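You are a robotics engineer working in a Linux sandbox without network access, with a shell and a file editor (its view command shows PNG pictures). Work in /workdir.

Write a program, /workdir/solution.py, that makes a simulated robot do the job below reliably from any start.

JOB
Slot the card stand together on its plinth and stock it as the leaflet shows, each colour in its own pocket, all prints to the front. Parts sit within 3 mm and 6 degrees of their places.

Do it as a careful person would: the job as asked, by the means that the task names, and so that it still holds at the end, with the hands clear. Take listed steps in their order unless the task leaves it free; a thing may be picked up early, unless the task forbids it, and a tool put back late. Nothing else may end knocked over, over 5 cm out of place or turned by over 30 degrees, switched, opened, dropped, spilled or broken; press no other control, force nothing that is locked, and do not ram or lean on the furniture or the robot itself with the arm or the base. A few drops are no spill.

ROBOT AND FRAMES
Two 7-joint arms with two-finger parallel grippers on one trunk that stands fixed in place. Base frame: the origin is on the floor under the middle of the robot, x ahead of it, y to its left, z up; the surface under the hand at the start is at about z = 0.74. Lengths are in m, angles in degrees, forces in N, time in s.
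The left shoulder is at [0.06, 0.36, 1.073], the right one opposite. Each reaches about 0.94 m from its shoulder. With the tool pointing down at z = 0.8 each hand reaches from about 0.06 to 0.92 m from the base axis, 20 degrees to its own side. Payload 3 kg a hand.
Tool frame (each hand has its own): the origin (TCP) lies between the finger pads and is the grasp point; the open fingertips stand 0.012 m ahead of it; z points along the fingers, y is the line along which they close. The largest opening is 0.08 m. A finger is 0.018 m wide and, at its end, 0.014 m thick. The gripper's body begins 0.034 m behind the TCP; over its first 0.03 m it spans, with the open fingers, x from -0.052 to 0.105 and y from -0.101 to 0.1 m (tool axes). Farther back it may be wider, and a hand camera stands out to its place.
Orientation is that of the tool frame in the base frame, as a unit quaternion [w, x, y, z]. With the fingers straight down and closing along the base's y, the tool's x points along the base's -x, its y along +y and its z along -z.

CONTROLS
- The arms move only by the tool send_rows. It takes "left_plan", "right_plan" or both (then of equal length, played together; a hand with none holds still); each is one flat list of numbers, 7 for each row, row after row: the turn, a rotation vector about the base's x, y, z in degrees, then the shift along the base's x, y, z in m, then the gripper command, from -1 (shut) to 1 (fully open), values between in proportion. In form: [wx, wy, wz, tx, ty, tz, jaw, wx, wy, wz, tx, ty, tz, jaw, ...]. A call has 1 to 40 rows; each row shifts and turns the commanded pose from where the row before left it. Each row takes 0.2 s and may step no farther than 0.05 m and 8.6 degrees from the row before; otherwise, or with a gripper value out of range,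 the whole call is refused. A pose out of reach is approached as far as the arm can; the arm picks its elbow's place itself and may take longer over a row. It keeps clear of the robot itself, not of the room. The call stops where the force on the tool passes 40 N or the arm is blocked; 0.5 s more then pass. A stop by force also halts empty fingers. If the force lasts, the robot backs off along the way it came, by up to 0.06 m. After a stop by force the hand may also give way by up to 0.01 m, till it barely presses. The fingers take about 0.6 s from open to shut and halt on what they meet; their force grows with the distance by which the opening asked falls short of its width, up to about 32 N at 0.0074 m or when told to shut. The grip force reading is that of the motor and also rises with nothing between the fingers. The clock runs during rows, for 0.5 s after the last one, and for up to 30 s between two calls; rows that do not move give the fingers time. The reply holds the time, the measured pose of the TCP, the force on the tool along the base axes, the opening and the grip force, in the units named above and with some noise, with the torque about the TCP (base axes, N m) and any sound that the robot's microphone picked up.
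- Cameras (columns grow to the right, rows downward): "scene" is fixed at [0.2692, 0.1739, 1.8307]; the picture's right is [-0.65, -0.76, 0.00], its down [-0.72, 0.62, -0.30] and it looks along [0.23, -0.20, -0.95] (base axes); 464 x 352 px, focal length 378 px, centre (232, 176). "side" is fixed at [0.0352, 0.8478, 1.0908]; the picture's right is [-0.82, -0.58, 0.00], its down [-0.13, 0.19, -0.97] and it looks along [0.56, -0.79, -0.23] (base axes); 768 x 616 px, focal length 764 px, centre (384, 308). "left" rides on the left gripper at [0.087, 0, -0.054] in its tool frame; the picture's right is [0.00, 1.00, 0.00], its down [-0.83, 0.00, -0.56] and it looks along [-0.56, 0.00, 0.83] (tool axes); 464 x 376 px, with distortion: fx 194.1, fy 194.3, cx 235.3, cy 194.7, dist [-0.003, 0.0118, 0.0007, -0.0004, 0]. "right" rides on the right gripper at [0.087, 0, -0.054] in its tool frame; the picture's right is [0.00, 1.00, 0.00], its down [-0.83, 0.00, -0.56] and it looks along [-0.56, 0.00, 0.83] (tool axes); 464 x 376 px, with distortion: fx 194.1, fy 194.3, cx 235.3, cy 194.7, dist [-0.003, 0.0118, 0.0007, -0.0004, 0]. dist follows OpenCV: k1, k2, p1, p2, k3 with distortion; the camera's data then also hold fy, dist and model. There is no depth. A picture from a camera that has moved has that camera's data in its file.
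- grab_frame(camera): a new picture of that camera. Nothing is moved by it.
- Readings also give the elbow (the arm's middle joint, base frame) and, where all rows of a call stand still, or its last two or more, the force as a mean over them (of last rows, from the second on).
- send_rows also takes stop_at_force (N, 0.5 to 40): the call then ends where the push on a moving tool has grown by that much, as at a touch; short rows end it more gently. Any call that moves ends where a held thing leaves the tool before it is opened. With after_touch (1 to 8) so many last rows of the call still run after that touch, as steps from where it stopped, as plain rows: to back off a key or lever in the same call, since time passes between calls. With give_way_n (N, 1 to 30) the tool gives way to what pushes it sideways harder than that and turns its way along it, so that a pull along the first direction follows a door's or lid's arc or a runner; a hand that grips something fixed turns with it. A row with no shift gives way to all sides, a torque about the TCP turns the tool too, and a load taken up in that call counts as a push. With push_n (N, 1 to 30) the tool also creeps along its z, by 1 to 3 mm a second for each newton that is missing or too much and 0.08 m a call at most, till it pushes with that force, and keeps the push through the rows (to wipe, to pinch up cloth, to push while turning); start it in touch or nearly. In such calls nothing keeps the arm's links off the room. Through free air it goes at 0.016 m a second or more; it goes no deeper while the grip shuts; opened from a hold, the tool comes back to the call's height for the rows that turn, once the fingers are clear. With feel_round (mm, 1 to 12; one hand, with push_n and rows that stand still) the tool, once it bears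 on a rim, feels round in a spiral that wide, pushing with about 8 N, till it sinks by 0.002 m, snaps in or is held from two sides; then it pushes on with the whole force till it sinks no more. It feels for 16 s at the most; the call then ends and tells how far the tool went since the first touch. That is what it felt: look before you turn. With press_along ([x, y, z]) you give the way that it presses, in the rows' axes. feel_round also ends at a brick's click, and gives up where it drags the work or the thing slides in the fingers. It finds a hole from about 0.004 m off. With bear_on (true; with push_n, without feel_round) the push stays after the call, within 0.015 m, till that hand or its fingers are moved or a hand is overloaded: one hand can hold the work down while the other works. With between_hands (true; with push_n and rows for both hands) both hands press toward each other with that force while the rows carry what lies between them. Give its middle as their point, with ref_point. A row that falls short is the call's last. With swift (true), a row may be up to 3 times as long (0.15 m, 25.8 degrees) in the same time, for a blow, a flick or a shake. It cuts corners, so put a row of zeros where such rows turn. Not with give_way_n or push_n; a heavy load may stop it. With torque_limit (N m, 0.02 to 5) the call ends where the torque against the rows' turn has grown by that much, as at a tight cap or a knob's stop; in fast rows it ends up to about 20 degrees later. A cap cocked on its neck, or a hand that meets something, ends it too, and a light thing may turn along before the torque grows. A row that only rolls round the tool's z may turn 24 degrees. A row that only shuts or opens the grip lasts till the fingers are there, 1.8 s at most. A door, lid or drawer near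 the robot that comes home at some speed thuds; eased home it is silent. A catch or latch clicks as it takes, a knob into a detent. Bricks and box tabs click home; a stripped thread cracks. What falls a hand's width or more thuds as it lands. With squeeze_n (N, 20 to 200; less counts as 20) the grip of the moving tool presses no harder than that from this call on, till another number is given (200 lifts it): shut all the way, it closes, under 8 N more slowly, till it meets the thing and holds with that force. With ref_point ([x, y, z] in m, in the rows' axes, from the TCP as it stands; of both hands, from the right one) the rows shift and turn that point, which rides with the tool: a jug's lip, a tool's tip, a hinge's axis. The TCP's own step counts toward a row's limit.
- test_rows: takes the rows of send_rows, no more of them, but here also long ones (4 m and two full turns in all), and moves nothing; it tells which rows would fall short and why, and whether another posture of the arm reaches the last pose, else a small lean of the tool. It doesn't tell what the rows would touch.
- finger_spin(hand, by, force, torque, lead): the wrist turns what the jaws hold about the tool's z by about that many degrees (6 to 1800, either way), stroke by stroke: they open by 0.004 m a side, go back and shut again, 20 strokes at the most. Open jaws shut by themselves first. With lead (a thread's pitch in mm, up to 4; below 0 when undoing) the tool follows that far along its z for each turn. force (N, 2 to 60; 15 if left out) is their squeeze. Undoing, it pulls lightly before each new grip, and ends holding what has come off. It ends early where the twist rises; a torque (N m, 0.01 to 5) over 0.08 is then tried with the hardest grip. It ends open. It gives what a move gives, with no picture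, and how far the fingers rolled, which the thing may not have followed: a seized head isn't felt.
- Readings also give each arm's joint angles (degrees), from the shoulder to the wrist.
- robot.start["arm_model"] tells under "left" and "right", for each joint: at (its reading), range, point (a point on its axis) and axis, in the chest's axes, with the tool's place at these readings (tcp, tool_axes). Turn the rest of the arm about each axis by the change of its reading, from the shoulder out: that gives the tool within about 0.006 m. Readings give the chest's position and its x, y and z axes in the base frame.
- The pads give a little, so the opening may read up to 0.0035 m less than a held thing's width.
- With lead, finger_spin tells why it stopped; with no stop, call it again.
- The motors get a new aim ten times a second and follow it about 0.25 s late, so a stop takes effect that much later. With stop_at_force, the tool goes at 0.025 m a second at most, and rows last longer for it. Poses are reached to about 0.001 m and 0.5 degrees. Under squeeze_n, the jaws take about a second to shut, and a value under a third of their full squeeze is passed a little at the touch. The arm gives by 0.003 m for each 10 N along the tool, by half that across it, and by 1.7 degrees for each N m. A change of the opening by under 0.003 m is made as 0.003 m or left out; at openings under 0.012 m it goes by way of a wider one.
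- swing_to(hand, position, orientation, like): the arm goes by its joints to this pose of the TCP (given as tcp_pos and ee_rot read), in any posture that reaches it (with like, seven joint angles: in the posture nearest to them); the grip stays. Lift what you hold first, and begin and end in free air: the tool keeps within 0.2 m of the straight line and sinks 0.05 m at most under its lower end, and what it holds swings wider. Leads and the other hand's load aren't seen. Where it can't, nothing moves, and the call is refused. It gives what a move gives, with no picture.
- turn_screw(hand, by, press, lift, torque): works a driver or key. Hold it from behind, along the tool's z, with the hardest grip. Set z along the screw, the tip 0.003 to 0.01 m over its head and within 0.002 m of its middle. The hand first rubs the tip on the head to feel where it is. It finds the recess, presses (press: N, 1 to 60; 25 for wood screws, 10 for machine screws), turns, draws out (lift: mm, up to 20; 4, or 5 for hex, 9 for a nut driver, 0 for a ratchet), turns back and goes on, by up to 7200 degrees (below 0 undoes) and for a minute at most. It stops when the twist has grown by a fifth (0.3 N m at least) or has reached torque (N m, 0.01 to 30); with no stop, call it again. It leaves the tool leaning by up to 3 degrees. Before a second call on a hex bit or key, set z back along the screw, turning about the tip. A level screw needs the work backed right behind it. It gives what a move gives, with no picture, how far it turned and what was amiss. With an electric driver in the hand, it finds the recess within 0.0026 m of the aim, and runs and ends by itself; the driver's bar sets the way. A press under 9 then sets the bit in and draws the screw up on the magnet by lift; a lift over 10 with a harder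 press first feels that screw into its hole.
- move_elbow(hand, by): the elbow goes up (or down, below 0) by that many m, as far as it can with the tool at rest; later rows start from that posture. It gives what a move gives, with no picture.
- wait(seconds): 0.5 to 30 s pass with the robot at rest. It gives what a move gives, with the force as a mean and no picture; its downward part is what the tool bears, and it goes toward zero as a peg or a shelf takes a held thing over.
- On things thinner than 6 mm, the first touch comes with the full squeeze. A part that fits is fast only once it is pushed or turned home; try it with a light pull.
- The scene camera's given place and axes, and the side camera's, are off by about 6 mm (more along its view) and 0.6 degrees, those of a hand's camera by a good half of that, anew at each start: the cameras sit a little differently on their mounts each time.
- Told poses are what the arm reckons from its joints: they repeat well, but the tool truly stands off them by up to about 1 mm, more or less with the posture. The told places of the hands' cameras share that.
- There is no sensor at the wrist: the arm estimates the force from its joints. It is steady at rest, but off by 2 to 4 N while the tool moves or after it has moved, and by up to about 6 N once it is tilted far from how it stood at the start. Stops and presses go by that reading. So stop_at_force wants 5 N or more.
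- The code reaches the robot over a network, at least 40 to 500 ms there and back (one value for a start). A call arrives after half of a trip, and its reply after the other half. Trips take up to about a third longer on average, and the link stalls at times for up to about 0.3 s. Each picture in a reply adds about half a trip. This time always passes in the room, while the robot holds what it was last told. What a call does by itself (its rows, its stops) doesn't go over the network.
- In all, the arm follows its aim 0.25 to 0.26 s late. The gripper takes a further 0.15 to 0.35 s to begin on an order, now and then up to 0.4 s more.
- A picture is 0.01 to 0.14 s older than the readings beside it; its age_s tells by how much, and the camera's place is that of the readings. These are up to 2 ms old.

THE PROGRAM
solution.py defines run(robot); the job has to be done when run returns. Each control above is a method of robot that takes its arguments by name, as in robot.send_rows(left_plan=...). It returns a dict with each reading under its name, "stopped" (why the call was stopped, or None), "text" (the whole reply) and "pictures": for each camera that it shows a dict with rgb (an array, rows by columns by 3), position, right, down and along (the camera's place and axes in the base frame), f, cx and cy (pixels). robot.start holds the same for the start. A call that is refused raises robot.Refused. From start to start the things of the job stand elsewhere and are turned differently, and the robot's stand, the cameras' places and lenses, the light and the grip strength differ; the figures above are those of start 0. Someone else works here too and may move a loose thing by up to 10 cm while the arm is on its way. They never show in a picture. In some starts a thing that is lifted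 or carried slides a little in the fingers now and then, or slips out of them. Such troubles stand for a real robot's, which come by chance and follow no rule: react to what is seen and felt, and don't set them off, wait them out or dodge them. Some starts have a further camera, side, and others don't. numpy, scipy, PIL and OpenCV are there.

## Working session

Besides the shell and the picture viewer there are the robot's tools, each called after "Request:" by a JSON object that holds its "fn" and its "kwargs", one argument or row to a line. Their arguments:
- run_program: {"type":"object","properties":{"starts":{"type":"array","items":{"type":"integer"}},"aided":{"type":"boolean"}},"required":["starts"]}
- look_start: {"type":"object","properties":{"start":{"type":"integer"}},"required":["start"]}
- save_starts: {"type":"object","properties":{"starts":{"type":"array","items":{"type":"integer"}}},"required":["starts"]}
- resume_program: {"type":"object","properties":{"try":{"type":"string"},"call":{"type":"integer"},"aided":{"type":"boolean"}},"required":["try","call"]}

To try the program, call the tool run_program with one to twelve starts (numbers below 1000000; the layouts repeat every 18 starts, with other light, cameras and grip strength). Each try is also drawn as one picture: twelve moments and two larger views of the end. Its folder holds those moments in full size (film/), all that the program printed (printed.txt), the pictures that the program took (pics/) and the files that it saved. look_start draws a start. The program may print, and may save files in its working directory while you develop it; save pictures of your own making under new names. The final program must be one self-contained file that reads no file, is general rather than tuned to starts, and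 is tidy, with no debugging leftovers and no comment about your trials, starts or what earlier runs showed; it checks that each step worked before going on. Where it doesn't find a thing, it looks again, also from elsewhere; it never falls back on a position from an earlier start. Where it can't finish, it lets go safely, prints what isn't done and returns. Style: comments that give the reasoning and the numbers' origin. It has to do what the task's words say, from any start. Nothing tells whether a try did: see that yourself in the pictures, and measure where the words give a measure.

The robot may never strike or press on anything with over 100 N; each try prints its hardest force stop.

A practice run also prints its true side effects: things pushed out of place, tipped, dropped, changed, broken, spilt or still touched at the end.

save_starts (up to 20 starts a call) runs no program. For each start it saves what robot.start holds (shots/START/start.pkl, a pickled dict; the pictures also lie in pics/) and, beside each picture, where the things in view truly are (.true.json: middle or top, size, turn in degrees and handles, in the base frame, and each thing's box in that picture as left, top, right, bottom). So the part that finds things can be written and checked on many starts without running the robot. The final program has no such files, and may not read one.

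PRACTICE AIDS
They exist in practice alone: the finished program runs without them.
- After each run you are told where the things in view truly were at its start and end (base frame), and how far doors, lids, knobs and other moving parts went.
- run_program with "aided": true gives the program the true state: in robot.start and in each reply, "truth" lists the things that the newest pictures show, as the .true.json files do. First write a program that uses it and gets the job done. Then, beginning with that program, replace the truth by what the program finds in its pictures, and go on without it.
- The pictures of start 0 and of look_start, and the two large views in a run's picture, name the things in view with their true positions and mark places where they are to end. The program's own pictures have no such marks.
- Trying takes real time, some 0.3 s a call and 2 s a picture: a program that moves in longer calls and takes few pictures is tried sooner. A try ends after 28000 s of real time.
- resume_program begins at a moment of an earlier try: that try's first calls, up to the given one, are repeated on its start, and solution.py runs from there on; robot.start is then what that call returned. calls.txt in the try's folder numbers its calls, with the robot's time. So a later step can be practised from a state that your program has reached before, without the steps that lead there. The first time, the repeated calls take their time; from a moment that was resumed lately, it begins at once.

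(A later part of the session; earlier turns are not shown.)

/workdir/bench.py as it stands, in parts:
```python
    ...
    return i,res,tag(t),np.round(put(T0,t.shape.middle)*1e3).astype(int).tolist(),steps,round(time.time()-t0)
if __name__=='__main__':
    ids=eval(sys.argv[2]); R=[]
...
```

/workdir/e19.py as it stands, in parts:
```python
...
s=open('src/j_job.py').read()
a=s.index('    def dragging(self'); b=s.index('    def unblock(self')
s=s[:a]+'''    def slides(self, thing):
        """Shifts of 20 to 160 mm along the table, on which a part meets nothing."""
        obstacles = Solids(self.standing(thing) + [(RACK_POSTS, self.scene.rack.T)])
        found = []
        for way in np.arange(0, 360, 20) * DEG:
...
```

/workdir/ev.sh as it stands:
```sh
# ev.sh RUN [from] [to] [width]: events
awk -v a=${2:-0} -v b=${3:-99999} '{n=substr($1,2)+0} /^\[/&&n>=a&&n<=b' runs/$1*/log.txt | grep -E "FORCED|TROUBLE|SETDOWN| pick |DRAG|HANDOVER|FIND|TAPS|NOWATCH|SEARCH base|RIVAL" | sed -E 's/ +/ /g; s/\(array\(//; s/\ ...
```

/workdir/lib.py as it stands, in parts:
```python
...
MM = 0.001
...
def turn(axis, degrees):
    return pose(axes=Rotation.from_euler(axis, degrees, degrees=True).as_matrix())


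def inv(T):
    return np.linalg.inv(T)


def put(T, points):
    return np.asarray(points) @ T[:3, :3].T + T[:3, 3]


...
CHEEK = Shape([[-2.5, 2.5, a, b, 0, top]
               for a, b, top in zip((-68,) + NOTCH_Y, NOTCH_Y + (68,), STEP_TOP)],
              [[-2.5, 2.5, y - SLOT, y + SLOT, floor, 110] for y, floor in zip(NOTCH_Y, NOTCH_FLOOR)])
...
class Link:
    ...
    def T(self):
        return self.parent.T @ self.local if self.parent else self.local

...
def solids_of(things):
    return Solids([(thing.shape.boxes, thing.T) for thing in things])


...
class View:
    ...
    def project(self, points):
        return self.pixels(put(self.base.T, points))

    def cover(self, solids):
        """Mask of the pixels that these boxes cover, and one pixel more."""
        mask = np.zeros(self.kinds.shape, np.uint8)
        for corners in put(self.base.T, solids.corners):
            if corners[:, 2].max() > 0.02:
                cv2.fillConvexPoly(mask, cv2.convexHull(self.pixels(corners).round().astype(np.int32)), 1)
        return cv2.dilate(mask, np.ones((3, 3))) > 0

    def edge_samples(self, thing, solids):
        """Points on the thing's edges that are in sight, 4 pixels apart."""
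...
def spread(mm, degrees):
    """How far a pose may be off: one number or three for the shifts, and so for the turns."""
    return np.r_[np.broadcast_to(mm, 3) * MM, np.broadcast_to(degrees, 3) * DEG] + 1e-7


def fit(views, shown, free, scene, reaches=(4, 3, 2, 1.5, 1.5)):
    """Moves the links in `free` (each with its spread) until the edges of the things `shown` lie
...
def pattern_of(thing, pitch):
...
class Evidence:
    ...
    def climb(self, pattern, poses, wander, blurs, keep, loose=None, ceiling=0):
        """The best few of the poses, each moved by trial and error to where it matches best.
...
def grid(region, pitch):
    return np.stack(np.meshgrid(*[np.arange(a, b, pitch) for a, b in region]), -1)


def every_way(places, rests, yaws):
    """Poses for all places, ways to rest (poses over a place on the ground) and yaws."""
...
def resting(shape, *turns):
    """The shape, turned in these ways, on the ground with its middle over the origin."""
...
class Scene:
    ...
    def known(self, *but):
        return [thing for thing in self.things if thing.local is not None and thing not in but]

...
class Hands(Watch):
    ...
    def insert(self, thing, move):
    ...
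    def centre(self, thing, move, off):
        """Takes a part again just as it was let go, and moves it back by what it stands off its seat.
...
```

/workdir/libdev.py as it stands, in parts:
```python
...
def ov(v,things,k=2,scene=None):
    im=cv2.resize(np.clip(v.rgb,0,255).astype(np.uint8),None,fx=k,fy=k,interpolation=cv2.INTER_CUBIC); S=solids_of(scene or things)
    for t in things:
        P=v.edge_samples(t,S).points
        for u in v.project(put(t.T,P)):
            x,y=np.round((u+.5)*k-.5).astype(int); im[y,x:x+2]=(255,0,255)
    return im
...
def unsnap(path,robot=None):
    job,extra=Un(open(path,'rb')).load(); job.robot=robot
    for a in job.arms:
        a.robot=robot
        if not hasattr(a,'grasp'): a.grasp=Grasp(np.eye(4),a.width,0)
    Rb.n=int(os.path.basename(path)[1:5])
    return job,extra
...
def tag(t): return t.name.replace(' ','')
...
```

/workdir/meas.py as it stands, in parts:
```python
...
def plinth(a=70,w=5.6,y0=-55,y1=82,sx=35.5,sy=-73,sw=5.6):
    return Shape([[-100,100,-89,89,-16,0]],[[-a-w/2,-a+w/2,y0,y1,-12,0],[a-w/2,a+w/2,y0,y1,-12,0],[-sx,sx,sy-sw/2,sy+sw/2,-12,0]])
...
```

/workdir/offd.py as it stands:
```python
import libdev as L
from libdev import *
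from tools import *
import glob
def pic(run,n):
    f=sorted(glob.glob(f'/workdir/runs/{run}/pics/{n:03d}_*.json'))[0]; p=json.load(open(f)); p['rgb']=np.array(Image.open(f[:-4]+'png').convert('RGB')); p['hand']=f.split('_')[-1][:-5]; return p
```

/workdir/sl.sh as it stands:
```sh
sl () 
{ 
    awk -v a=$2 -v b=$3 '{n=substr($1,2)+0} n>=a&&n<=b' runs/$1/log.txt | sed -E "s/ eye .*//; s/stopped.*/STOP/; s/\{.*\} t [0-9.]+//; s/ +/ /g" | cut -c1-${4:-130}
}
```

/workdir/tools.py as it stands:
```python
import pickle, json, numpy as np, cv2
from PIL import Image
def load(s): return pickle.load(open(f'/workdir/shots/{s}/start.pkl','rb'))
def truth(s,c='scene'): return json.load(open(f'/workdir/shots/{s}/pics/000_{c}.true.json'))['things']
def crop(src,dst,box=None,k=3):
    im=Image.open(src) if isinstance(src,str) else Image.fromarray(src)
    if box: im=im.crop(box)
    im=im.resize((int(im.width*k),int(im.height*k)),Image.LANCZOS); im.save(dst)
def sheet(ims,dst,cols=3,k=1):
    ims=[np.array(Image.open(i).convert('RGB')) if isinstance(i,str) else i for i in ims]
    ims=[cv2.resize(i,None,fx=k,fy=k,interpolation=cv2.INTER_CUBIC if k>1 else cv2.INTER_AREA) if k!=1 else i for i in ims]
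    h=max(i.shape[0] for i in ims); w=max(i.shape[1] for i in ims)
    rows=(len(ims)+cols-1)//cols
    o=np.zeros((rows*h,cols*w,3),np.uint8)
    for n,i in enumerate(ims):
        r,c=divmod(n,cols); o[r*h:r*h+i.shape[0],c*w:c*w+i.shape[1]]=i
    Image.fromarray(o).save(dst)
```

```bash
cd /workdir && bash ev.sh 053_start88 0 9999 110 | head -30; echo; bash ev.sh 053_start89 0 9999 110 | head -50; ls runs/053_start88/*about* runs/053_start89/*about*
```

```text
[48] FIND pink pack True [541, -392, 798] [0.01, -0.02, 1. ]
[48] FIND red pack True [697, -325, 790] [-0., 0., 1.]
[48] FIND yellow pack True [592, -311, 798] [0. , -0.01, 1. ]
[48] FIND green pack True [540, -222, 798] [0. , 0.01, 1. ]
[48] FIND blue pack True [466, -457, 796] [-0.14, -0. , 0.99]
[48] FIND purple pack True [468, -254, 798] [0.01, 0. , 1. ]
[48] FIND shelf 1 True [274, -260, 778] [0. , -0.02, 1. ]
[48] FIND shelf 2 True [348, -304, 778] [-0. , -0.02, 1. ]
[48] FIND shelf 3 True [416, -360, 780 ] [-0.03, -0.03, 1. ]
[60] pick cheek 1 left cost 0.9 w 5 open 15 at [0. 36. 85.3] lean [-0. 0. -1.]
[71] FORCED drop cheek 1 0.81 [0.52 -0.03 0.93]
[73] !! insert : the held thing left the tool
[84] FIND cheek 1 False 
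[90] FIND cheek 1 False 
[116] FIND cheek 1 False 
[144] FIND cheek 1 True [895, 600, 793] [0.35, 0.03, 0.94]
[158] FIND cheek 1 False 
[165] FIND cheek 1 False 
[194] FIND cheek 1 False 
[222] FIND cheek 1 False 
[222] !! search : the cheek 1 is not to be found
[228] FIND cheek 1 False 
[235] FIND cheek 1 False 
[264] FIND cheek 1 False 
[292] FIND cheek 1 False 
[292] !! search : the cheek 1 is not to be found
[298] FIND cheek 1 False 
[305] FIND cheek 1 False 
[334] FIND cheek 1 False 
[362] FIND cheek 1 True [514, -57.41, 754] [-0.99, 0.05, -0.15]

[48] FIND pink pack True [615, -508, 752] [-0.07, -0.99, 0.08]
[48] FIND red pack True [631, -382, 794] [-0.12, 0.07, 0.99]
[48] FIND yellow pack True [709, -332, 790] [-0.01, -0.02, 1. ]
[48] FIND green pack True [525, -255, 798] [0., -0., 1.]
[48] FIND blue pack True [467, -366 , 803] [-0.06, -0. , 1. ]
[48] FIND purple pack True [470 , -255, 799] [-0.01, -0. , 1. ]
[48] FIND shelf 1 True [350, -310, 778] [-0. , -0.01, 1. ]
[48] FIND shelf 2 True [409, -312 , 776] [0.01, -0.03, 1. ]
[48] FIND shelf 3 True [290, -308, 778] [0., 0., 1.]
[59] pick cheek 1 left cost 0.9 w 5 open 15 at [0. 36. 85.3] lean [0. -0. -1.]
[70] FORCED drop cheek 1 0.72 [0.52 -0.01 0.93]
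[72] !! insert : the held thing left the tool
[83] FIND cheek 1 False 
[89] FIND cheek 1 False 
[115] FIND cheek 1 False 
[143] FIND cheek 1 True [852, 653 , 814] [0.48, -0.17, 0.86]
[154] FIND cheek 1 False 
[160] FIND cheek 1 False 
[188] FIND cheek 1 False 
[216] FIND cheek 1 True [398, 282, 815] [-0.05, -0.13, 0.99]
[229] FIND cheek 1 False 
[236] FIND cheek 1 False 
[264] FIND cheek 1 False 
[292] FIND cheek 1 True [773, 707, 816] [0.17, -0.18, 0.97]
[302] FIND cheek 1 False 
[308] FIND cheek 1 False 
[336] FIND cheek 1 False 
[364] FIND cheek 1 True [762 , 711, 824] [0.19, -0.3 , 0.94]
[364] !! inspect : the cheek 1 does not show clearly
[374] FIND cheek 1 False 
[380] FIND cheek 1 False 
[408] FIND cheek 1 False 
[436] FIND cheek 1 False 
[436] !! search : the cheek 1 is not to be found
[442] FIND cheek 1 False 
[448] FIND cheek 1 False 
[476] FIND cheek 1 False 
[504] FIND cheek 1 True [396 , 300, 817] [-0.03, -0.04, 1. ]
[506] pick board 2 left cost 4.0 w 5 open 23 at [-60. 0. 77.] lean [-0. -0. -1.]
[514] SETDOWN board 2 [0.74 0.32 0.74] [0. 0. 1.]
[534] FIND cheek 1 False 
[541] FIND cheek 1 False 
[569] FIND cheek 1 False 
[597] FIND cheek 1 True [765, 699, 817] [0.05, -0.12, 0.99]
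[611] FIND cheek 1 False 
[617] FIND cheek 1 False 
[645] FIND cheek 1 False 
[673] FIND cheek 1 False 
[673] !! search : the cheek 1 is not to be found
[679] FIND cheek 1 False 
runs/053_start88/s0084_about.pkl
runs/053_start88/s0090_about.pkl
runs/053_start88/s0158_about.pkl
runs/053_start88/s0165_about.pkl
runs/053_start88/s0228_about.pkl
runs/053_start88/s0235_about.pkl
runs/053_start88/s0298_about.pkl
runs/053_start88/s0305_about.pkl
runs/053_start88/s0377_about.pkl
runs/053_start88/s0383_about.pkl
runs/053_start88/s0423_about.pkl
runs/053_start88/s0429_about.pkl
runs/053_start88/s0469_about.pkl
runs/053_start88/s0475_about.pkl
runs/053_start88/s0515_about.pkl
runs/053_start88/s0521_about.pkl
runs/053_start88/s0560_about.pkl
runs/053_start88/s0582_about.pkl
runs/053_start88/s0595_about.pkl
runs/053_start88/s0602_about.pkl
runs/053_start88/s0639_about.pkl
runs/053_start88/s0645_about.pkl
runs/053_start88/s0707_about.pkl
runs/053_start88/s0724_about.pkl
runs/053_start88/s0743_about.pkl
runs/053_start88/s0749_about.pkl
runs/053_start88/s0766_about.pkl
runs/053_start88/s0772_about.pkl
runs/053_start88/s0782_about.pkl
runs/053_start88/s0788_about.pkl
runs/053_start88/s0848_about.pkl
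runs/053_start88/s0855_about.pkl
runs/053_start88/s0924_about.pkl
runs/053_start88/s0930_about.pkl
runs/053_start88/s0952_about.pkl
runs/053_start88/s0974_about.pkl
runs/053_start88/s0987_about.pkl
runs/053_start88/s1000_about.pkl
runs/053_start88/s1007_about.pkl
runs/053_start88/s1045_about.pkl
runs/053_start88/s1059_about.pkl
runs/053_start88/s1066_about.pkl
runs/053_start88/s1079_about.pkl
runs/053_start88/s1092_about.pkl
runs/053_start88/s1099_about.pkl
runs/053_start89/s0083_about.pkl
runs/053_start89/s0089_about.pkl
runs/053_start89/s0154_about.pkl
runs/053_start89/s0160_about.pkl
runs/053_start89/s0229_about.pkl
runs/053_start89/s0236_about.pkl
runs/053_start89/s0302_about.pkl
runs/053_start89/s0308_about.pkl
runs/053_start89/s0374_about.pkl
runs/053_start89/s0380_about.pkl
runs/053_start89/s0442_about.pkl
runs/053_start89/s0448_about.pkl
runs/053_start89/s0534_about.pkl
runs/053_start89/s0541_about.pkl
runs/053_start89/s0611_about.pkl
runs/053_start89/s0617_about.pkl
runs/053_start89/s0679_about.pkl
runs/053_start89/s0685_about.pkl
runs/053_start89/s0698_about.pkl
runs/053_start89/s0704_about.pkl
runs/053_start89/s0714_about.pkl
runs/053_start89/s0720_about.pkl
runs/053_start89/s0782_about.pkl
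runs/053_start89/s0789_about.pkl
runs/053_start89/s0855_about.pkl
runs/053_start89/s0861_about.pkl
runs/053_start89/s0929_about.pkl
runs/053_start89/s0935_about.pkl
runs/053_start89/s0997_about.pkl
runs/053_start89/s1003_about.pkl
runs/053_start89/s1073_about.pkl
runs/053_start89/s1079_about.pkl
runs/053_start89/s1147_about.pkl
runs/053_start89/s1158_about.pkl
runs/053_start89/s1166_about.pkl
runs/053_start89/s1229_about.pkl
runs/053_start89/s1237_about.pkl
```

```bash
cd /workdir && cat > t100.py <<'E'
from offd import *
rows=[]
for f in ['053_start88/s0090_about.pkl','053_start89/s0089_about.pkl']:
    job,V=unsnap('runs/'+f)
    rows.append(np.hstack([np.clip(v.rgb,0,255).astype(np.uint8) for v in V]))
cv2.imwrite('v/a.png',np.vstack(rows)[...,::-1])
E
python t100.py
```

```text
(no output)
```

View /workdir/v/a.png

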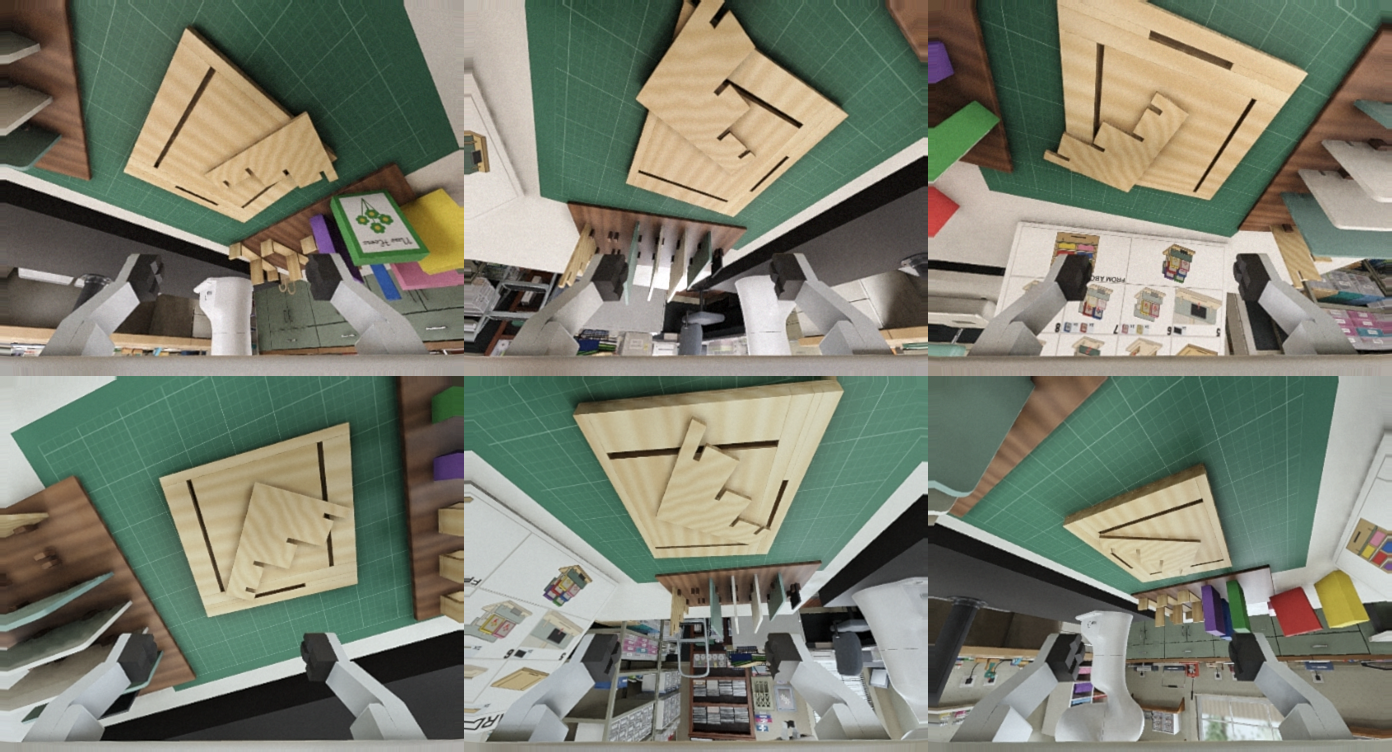

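```bash
cd /workdir && cat > t101.py <<'E'
from offd import *
import sys
rows=[]
for a in sys.argv[1:]:
    run,pat=a.split(':')[:2]; k=int((a.split(':')+['-1'])[2])
    f=sorted(glob.glob(f'runs/{run}*/s*_i_{pat}*.pkl'))[k]; job,V=unsnap(f); print(f)
    t=next(t for t in job.scene.things if tag(t).startswith(pat))
    print(t.name,put(t.T,t.shape.middle)*1e3,t.T[2,:3])
    ims=[ov(v,[t],1,job.scene.known()) for v in V[:2]]
    rows.append(np.hstack((ims*2)[:2]))
if len(rows)%2: rows.append(rows[0]*0)
cv2.imwrite('v/a.png',np.vstack([np.hstack(rows[i:i+2]) for i in range(0,len(rows),2)])[...,::-1])
E
python t101.py 053_start91:board 053_start92:cheek2 053_start93:board4 053_start95:price
```

```text
runs/053_start91/s0402_i_board2.pkl
board 1 [484.71 -65.92 787.26] [-0. -0.  1.]
runs/053_start92/s0536_i_cheek2.pkl
cheek 2 [488.89 235.76 760.86] [0.98 0.11 0.17]
runs/053_start93/s0561_i_board4.pkl
board 4 [596.25 -52.53 769.39] [-0.27  0.96 -0.01]
runs/053_start95/s0627_i_pricesign.pkl
price sign [572.12 395.86 750.42] [0. 1. 0.]
```

View /workdir/v/a.png

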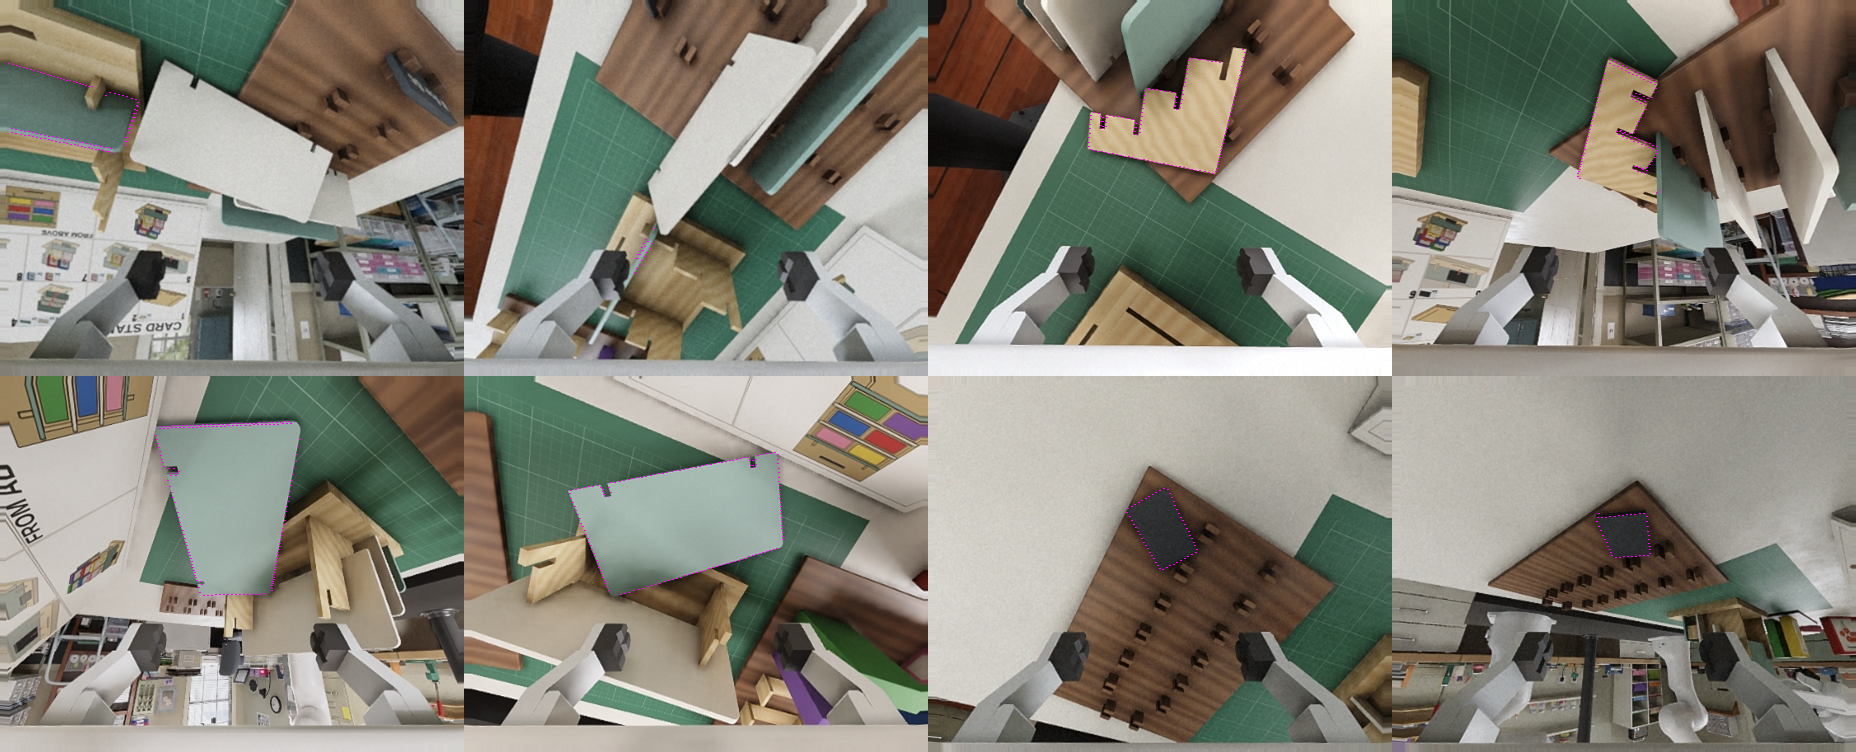

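```bash
cd /workdir && cat > t102.py <<'E'
from offd import *
fs=sorted(glob.glob('runs/053_start95/s*_about.pkl')+glob.glob('runs/053_start95/s*_i_price*.pkl'))[-8:]
out=[]
for f in fs:
    job,V=unsnap(f); R=job.scene.rack.T
    for v in V:
        e=put(inv(R),v.eye)*1e3
        out.append((np.linalg.norm(e[:2]),e,v,R))
out.sort(key=lambda o:o[0]); ims=[]
for _,e,v,R in out[:3]:
    print(e)
    g=np.stack(np.meshgrid(np.arange(-80,80,1/3),np.arange(-160,160,1/3)),-1); P=np.insert(g,2,22,axis=2)*MM
    im=cv2.remap(np.clip(v.rgb*1.6,0,255).astype(np.uint8),np.float32(v.project(put(R,P))),None,cv2.INTER_CUBIC)
    for x in range(-60,61,20): im[::6,(x+80)*3]=(0,255,255)
    for y in range(-135,136,45): im[(y+160)*3,::6]=(0,255,255)
    ims.append(im)
cv2.imwrite('v/a.png',np.hstack(ims)[...,::-1])
E
python t102.py
```

```text
[ 15.96  38.1  183.95]
[ 52.4   66.11 271.95]
[-102.72  122.46  208.6 ]
```

View /workdir/v/a.png

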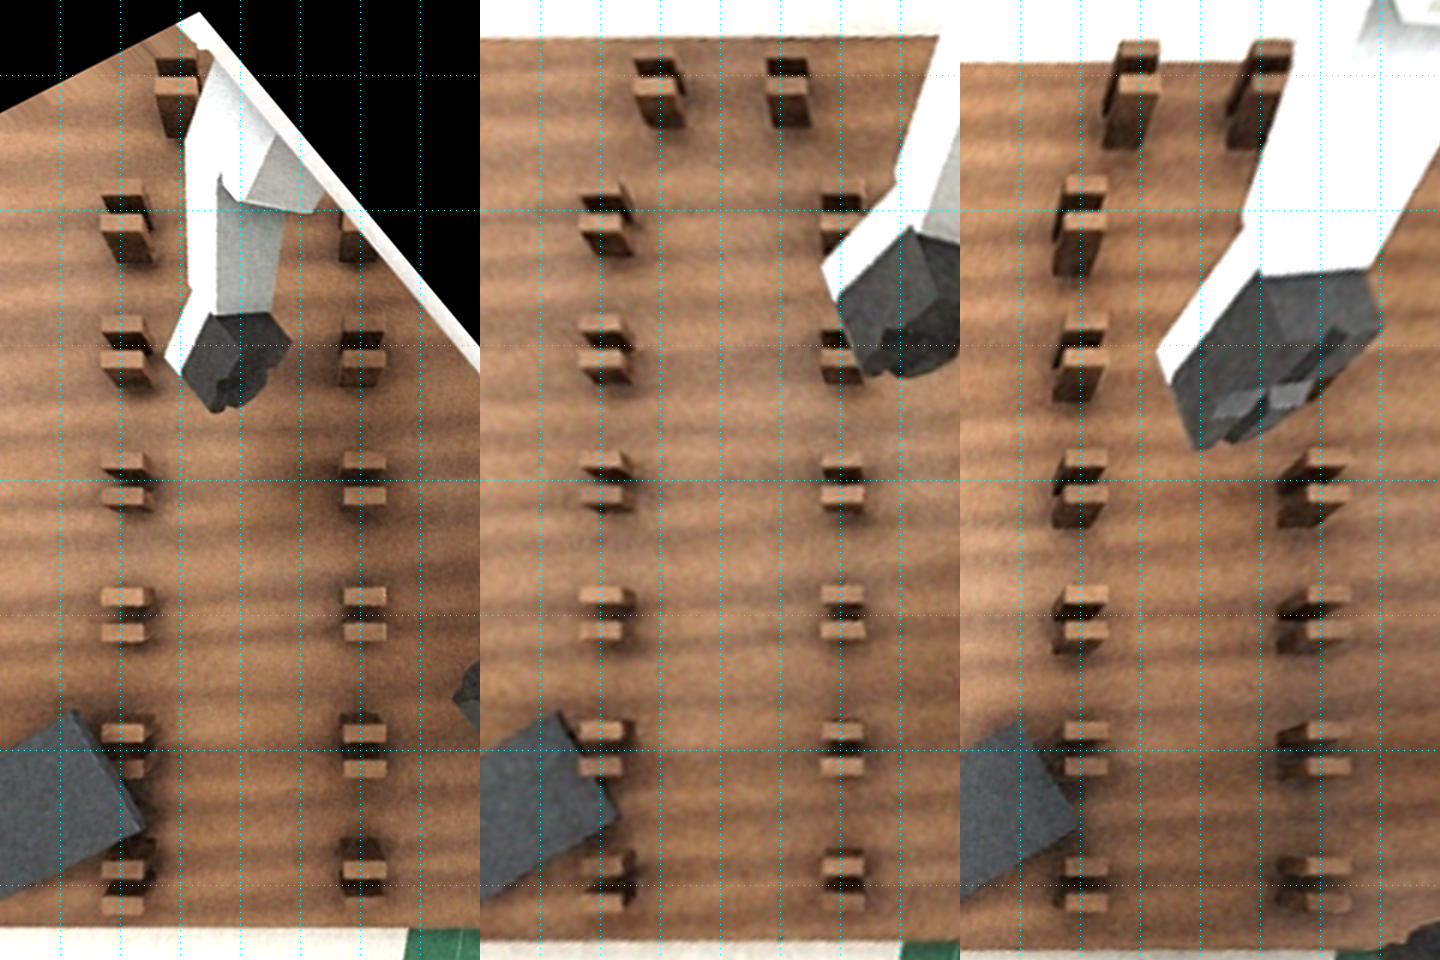

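```bash
cd /workdir && . ./sl.sh; bash ev.sh 053_start91 230 9999 120 | head -24; sl 053_start91 372 392 150 | grep -v "swing\|send_\|contrast" | head -40
```

```text
[235] FORCED drop board 2 0.19 [0.48 0.18 0.95]
[237] !! insert : the held thing left the tool
[248] FIND board 2 True [483, 140, 792] [0.15, 0.52, 0.84]
[253] pick board 2 left cost 7.5 w 27 open 61 at [-89.2 11.5 2.5] lean [0.83 -0. -0.55]
[257] !! pick : the board 2 has been moved
[267] FIND board 2 True [483, 140, 793] [0.15, 0.52, 0.84]
[272] pick board 2 left cost 7.6 w 27 open 61 at [-89.2 11.5 2.5] lean [0.86 0. -0.51]
[279] !! pick : the fingers missed the board 2
[299] FIND board 2 True [485, 140, 792] [0.14, 0.56, 0.81]
[306] pick board 2 right cost 7.9 w 27 open 61 at [-89.2 11.5 2.5] lean [0.86 -0.02 -0.51]
[309] !! pick : the board 2 has been moved
[323] FIND board 2 True [485, 141, 792] [0.15, 0.56, 0.82]
[330] pick board 2 right cost 7.9 w 27 open 61 at [-89.2 11.5 2.5] lean [0.86 -0.02 -0.52]
[333] !! pick : the board 2 has been moved
[347] FIND board 2 True [485, 140, 792] [0.15, 0.56, 0.81]
[354] pick board 2 right cost 7.9 w 27 open 61 at [-89.2 11.5 2.5] lean [0.86 -0.02 -0.52]
[357] !! pick : the board 2 has been moved
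[371] FIND board 2 True [485, 140, 792] [0.14, 0.56, 0.81]
[378] pick board 2 right cost 7.9 w 27 open 61 at [-89.2 11.5 2.5] lean [0.86 -0.02 -0.52]
[381] !! pick : the board 2 has been moved
[395] FIND board 2 True [485, 140, 792] [0.15, 0.56, 0.81]
[402] pick board 2 right cost 7.9 w 27 open 61 at [-89.2 11.5 2.5] lean [0.86 -0.02 -0.52]
[405] !! pick : the board 2 has been moved
[378] fit 2 board 2:0.87/269 | board 2[ 1.1 1.2 -0.27 3.16 -0.05 0.28]
[378] fit 2 board 2:0.88/269 | board 2[ 0. 0. -0. 0. -0. -0.]
[378] fit 2 shelf 3:1.00/4 | shelf 3[-0.22 -0.31 0.21 0.11 -0.36 -0.45]
[378] pick board 2 right cost 7.9 w 27 open 61 at [-89.2 11.5 2.5] dir [-0. -1. -0.] lean [ 0.86 -0.02 -0.52]
[381] fit 1 board 2:0.71/117 | board 2[ 0.45 0.72 2.29 -0.21 0.13 0.09]
[381] fit 3 board 2:0.48/451 | board 2[ 0.76 -0.31 -0.16 0.45 0.2 0.09]
[381] TROUBLE in pick : the board 2 has been moved
[381] RECOVER
[381] ADVANCE board 2
[381] inspect board 2 right
[385] fit 2 board 2:0.46/307 | board 2[-0.11 0.81 0.65 -0.42 1.01 0.76]
[385] SEARCH board 2
```

```bash
cd /workdir && . ./sl.sh; bash ev.sh 053_start90 480 700 120 | head -40; n=$(grep -m1 "SETDOWN price" runs/053_start90/log.txt | sed -E 's/^\[([0-9]+)\].*/\1/'); sl 053_start90 $n $((n+16)) 130 | grep -v "contrast" | head -30
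```

```text
[482] FORCED drop price sign 0.05 [0.38 0.3 0.88]
[484] !! insert : the held thing left the tool
[497] FIND price sign True [387 , 416, 749] [0.03, 1. , -0.02]
[501] pick price sign left cost 8.9 w 70 open 80 at [0. 11.5 22. ] lean [-0. 0. -1.]
[506] !! pick : stopped in row 15 (left hand): the force on the tool passed its limit at 40 N (the readings are from aft
[512] pick price sign left cost 9.4 w 70 open 80 at [0. 14.39 28. ] lean [0.48 -0.15 -0.87]
[522] SETDOWN price sign [0.38 -0.31 0.75] [0. 1. 0.]
[542] DRAG price sign right [6.95 -39.39 0. ]
[547] !! drag : stopped in row 12 (right hand): the force on the tool passed its limit at 40 N (the readings are from af
[555] DRAG price sign right [6.95 -39.39 0. ]
[577] FIND price sign True [384, -310, 749] [-0.02, 1. , 0. ]
[583] pick price sign right cost 8.0 w 70 open 80 at [0. 14.39 28. ] lean [-0.03 0.5 -0.87]
[593] SETDOWN price sign [0.38 -0.31 0.75] [0. 1. 0.]
[613] DRAG price sign right [6.95 -39.39 0. ]
[627] pick price sign right cost 7.5 w 70 open 80 at [0. 14.39 28. ] lean [-0.03 0.5 -0.87]
[637] SETDOWN price sign [0.41 -0.49 0.74] [0. 0. 1.]
[657] DRAG price sign right [-10. 17.32 0. ]
[666] !! next_move : there is no way to grasp the price sign
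[678] FIND price sign True [396, -489, 747] [-0.02, -0.99, -0.16]
[686] DRAG price sign right [6.95 39.39 0. ]
[691] !! drag : stopped in row 13 (right hand): the force on the tool passed its limit at 43 N (the readings are from af
[698] DRAG price sign right [-20. 34.64 0. ]
[522] send_ l 5 t 1008.6 [383.7 417.1 802.4] F [-0.3, 0.1, 0.6] gap 68.9 stops so far:1, the hardest at 40 N
[522] SETDOWN price sign [ 0.38 -0.31 0.75] [0. 1. 0.]
[523] send_ l 3 t 1010.5 [384.2 416. 893.2] F [0.7, 0.1, 0.6] gap 68.9 stops so far:1, the hardest at 40 N
[524] swing l 0 t 1013.2 [538.2 91.1 953.9] F [0.3, -0.5, 1.5] gap 68.9 stops so far:1, the hardest at 40 N
[525] swing l 0 t 1015.9 [ 379.8 -280.2 976.7] F [-1.2, 1.0, 1.3] gap 68.9 stops so far:1, the hardest at 40 N
[526] send_ l 5 t 1017.8 [ 380.9 -280. 797.4] F [-1.1, 1.3, 1.3] gap 68.9 stops so far:1, the hardest at 40 N
[527] swing r 0 t 1022.5 [ 432.6 -364.5 922.6] F [-1.4, -0.5, -0.2] gap 79.7 stops so far:1, the hardest at 40 N
[531] send_ l 1 t 1025.0 [ 379.5 -279.7 793.3] F [-1.2, -0.8, 1.7] gap 68.9 stops so far:1, the hardest at 40 N
[532] send_ l 19 [ 380.3 -279.7 762.5] F [-0.4, 1.5, 1.9] gap 68.9 STOP
[533] send_ l 1 t 1030.9 [ 380. -279.2 762.5] F [-0.6, 2.0, 2.2] gap 79.7 stops so far:1, the hardest at 40 N
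[534] send_ l 4 t 1033.2 [ 379.4 -251.7 809.7] F [-1.2, 0.5, 0.9] gap 79.7 stops so far:1, the hardest at 40 N
[534] ADVANCE price sign
[534] inspect price sign right
[535] send_ l 2 t 1036.5 [ 379.3 -251.9 864.5] F [-0.7, 0.0, 1.7] gap 79.7 stops so far:1, the hardest at 40 N
[536] swing l 0 t 1038.4 [ 537.5 42.6 1012.3] F [-0.6, -0.4, 2.9] gap 79.7 stops so far:1, the hardest at 40 N
[537] swing l 0 t 1040.3 [ 449.6 360.2 1099.7] F [0.1, -0.9, 2.0] gap 79.7 stops so far:1, the hardest at 40 N
[538] swing l 0 t 1043.0 [ 289.5 687.5 1100.1] F [0.5, 0.0, 2.2] gap 79.7 stops so far:1, the hardest at 40 N
```

```bash
cd /workdir && cp -r src src_bak10 && cat > t103.py <<'E'
from offd import *
import time,sys
L.note=lambda *a:None
class Outlines(Evidence):
    BINS=8
    def __init__(s,views,known,colour):
        super().__init__(views,known,colour); s.distances=[]; s.fields={}; solids=solids_of(known); s.dbg=[]
        for view in views:
            grey=cv2.GaussianBlur(np.log(view.rgb.mean(2)+10),(0,0),0.8)
            dx,dy=[cv2.Sobel(grey,cv2.CV_32F,*o,scale=1/8) for o in ((1,0),(0,1))]
            edges=cv2.Canny(np.int16(dx*1000),np.int16(dy*1000),LO,HI,L2gradient=True)>0
            edges&=~view.cover(view.robot)
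            way=np.arctan2(dy,dx)/np.pi*s.BINS
            seen=[view.edge_samples(t,solids) for t in known]
            at,normals=np.concatenate([x.at for x in seen]),np.concatenate([x.normals for x in seen])
            own=np.arctan2(normals[:,1],normals[:,0])/np.pi*s.BINS
            D=[];E=edges*False
            for k in range(s.BINS):
                mask=np.uint8(edges&(abs((way-k+4)%s.BINS-4)<0.9))
                for u,v in np.int32(at[abs((own-k+4)%s.BINS-4)<1.5]+.5): cv2.circle(mask,(int(u),int(v)),3,0,-1)
                D.append(cv2.distanceTransform(1-mask,cv2.DIST_L2,3)); E|=mask>0
            s.distances.append(np.array(D)); s.dbg.append(E)
    def match(s,pattern,poses,blur):
        gain=super().match(pattern,poses,blur)*AREA
        if blur not in s.fields:
            s.fields.clear(); near=[np.exp(-(D/(1.3*blur))**2) for D in s.distances]
            s.fields[blur]=[np.stack([n-cv2.GaussianBlur(n,(0,0),15) for n in N]) for N in near]
        P,W,A,B=pattern.lines
        for view,field in zip(s.views,s.fields[blur]):
            C=(view.base.T@poses).astype(np.float32); R=C[:,:3,:3]
            p=R@P.T+C[:,:3,3:]; w=R@W.T; z=np.maximum(p[:,2],.01)
            facing=(((R@A.T)*p).sum(1)<0)|(((R@B.T)*p).sum(1)<0)
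            u,v=[(p[:,a]/z*view.focal[a]+view.centre[a]+.5).astype(np.int32) for a in (0,1)]
            du,dv=[w[:,a]-p[:,a]/z*w[:,2] for a in (0,1)]
            k=np.round(np.arctan2(du,-dv)/np.pi*s.BINS).astype(int)%s.BINS
            ins=(u>=0)&(u<view.size[0])&(v>=0)&(v<view.size[1])&facing
            gain+=(field[k,v*ins,u*ins]*ins*np.hypot(du,dv)).sum(1)*0.012
        return gain
def lines(shape,pitch):
    rows=[]
    for a,b,n,m in shape.edges:
        c=int(np.linalg.norm(b-a)/(pitch*MM)+.4)
        rows+=[(a+(b-a)*(i+.5)/c,(b-a)/c,n,m) for i in range(c)]
    return np.float32(rows).transpose(1,0,2)
LO,HI,AREA=10,20,1
if __name__=='__main__':
  rows=[]
  for f in ['053_start88/s0084_about.pkl','053_start88/s0090_about.pkl','053_start89/s0083_about.pkl','053_start89/s0089_about.pkl']:
    job,V=unsnap('runs/'+f); sc=job.scene; t=sc.cheeks[0]; t0=time.time()
    ev=Outlines(V,sc.known(t,sc.tray,sc.rack),'wood')
    co,fi=pattern_of(t,25),pattern_of(t,12); co.lines=lines(CHEEK,14); fi.lines=lines(CHEEK,6)
    pl=put(sc.plinth.T,np.insert(grid(((-.09,.1),(-.08,.09)),.012).reshape(-1,2),2,0,axis=1))
    st=every_way(pl,resting(CHEEK,*[turn('y',a) for a in (0,90,-90,30,-30,60,-60)]),range(0,360,12)); st[:,2,3]+=.016
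    r=ev.climb(co,st,spread((4,4,2),(3,3,4)),(5,3.5,2.5),100,CHEEK,.1)
    t.parent=None; t.local=ev.climb(fi,r,spread(1.5,1.5),(2,1.3),8,CHEEK,.1)[0]
    print(len(st),ev.match(co,r[:6],2.5)*1e3,fit(V,[t],{t:spread(4,5)},sc.known(),(3,2,1.5,1.5))[t],put(t.T,CHEEK.middle)*1e3,t.T[2,:3],round(time.time()-t0))
    ims=[ov(v,[t],1,sc.known()) for v in V[:2]]; rows.append(np.hstack(ims+[np.uint8(ev.dbg[0][...,None]*[255]*1*np.ones(3))]))
  cv2.imwrite('v/a.png',np.vstack(rows[1::2])[...,::-1])
E
python t103.py
```

```text
50400 [11.25 11.04 10.89 10.77 10.69 10.63] (np.float64(0.909952606635071), np.float64(211.0)) [494.16 -76.35 758.74] [-1.   -0.   -0.01] 2
50400 [14.13 13.83 13.83 13.83 13.42 13.34] (np.float64(0.9728915662650602), np.float64(332.0)) [494.07 -76.31 759.06] [-1.  0.  0.] 2
50400 [15.84 15.74 15.66 15.64 15.62 15.58] (np.float64(0.8990825688073395), np.float64(218.0)) [442.1  -34.67 757.1 ] [-1.  0. -0.] 2
50400 [13.96 13.85 13.7  13.67 13.52 13.43] (np.float64(0.8452380952380952), np.float64(252.0)) [441.76 -34.45 756.34] [-1.   -0.02 -0.02] 2
```

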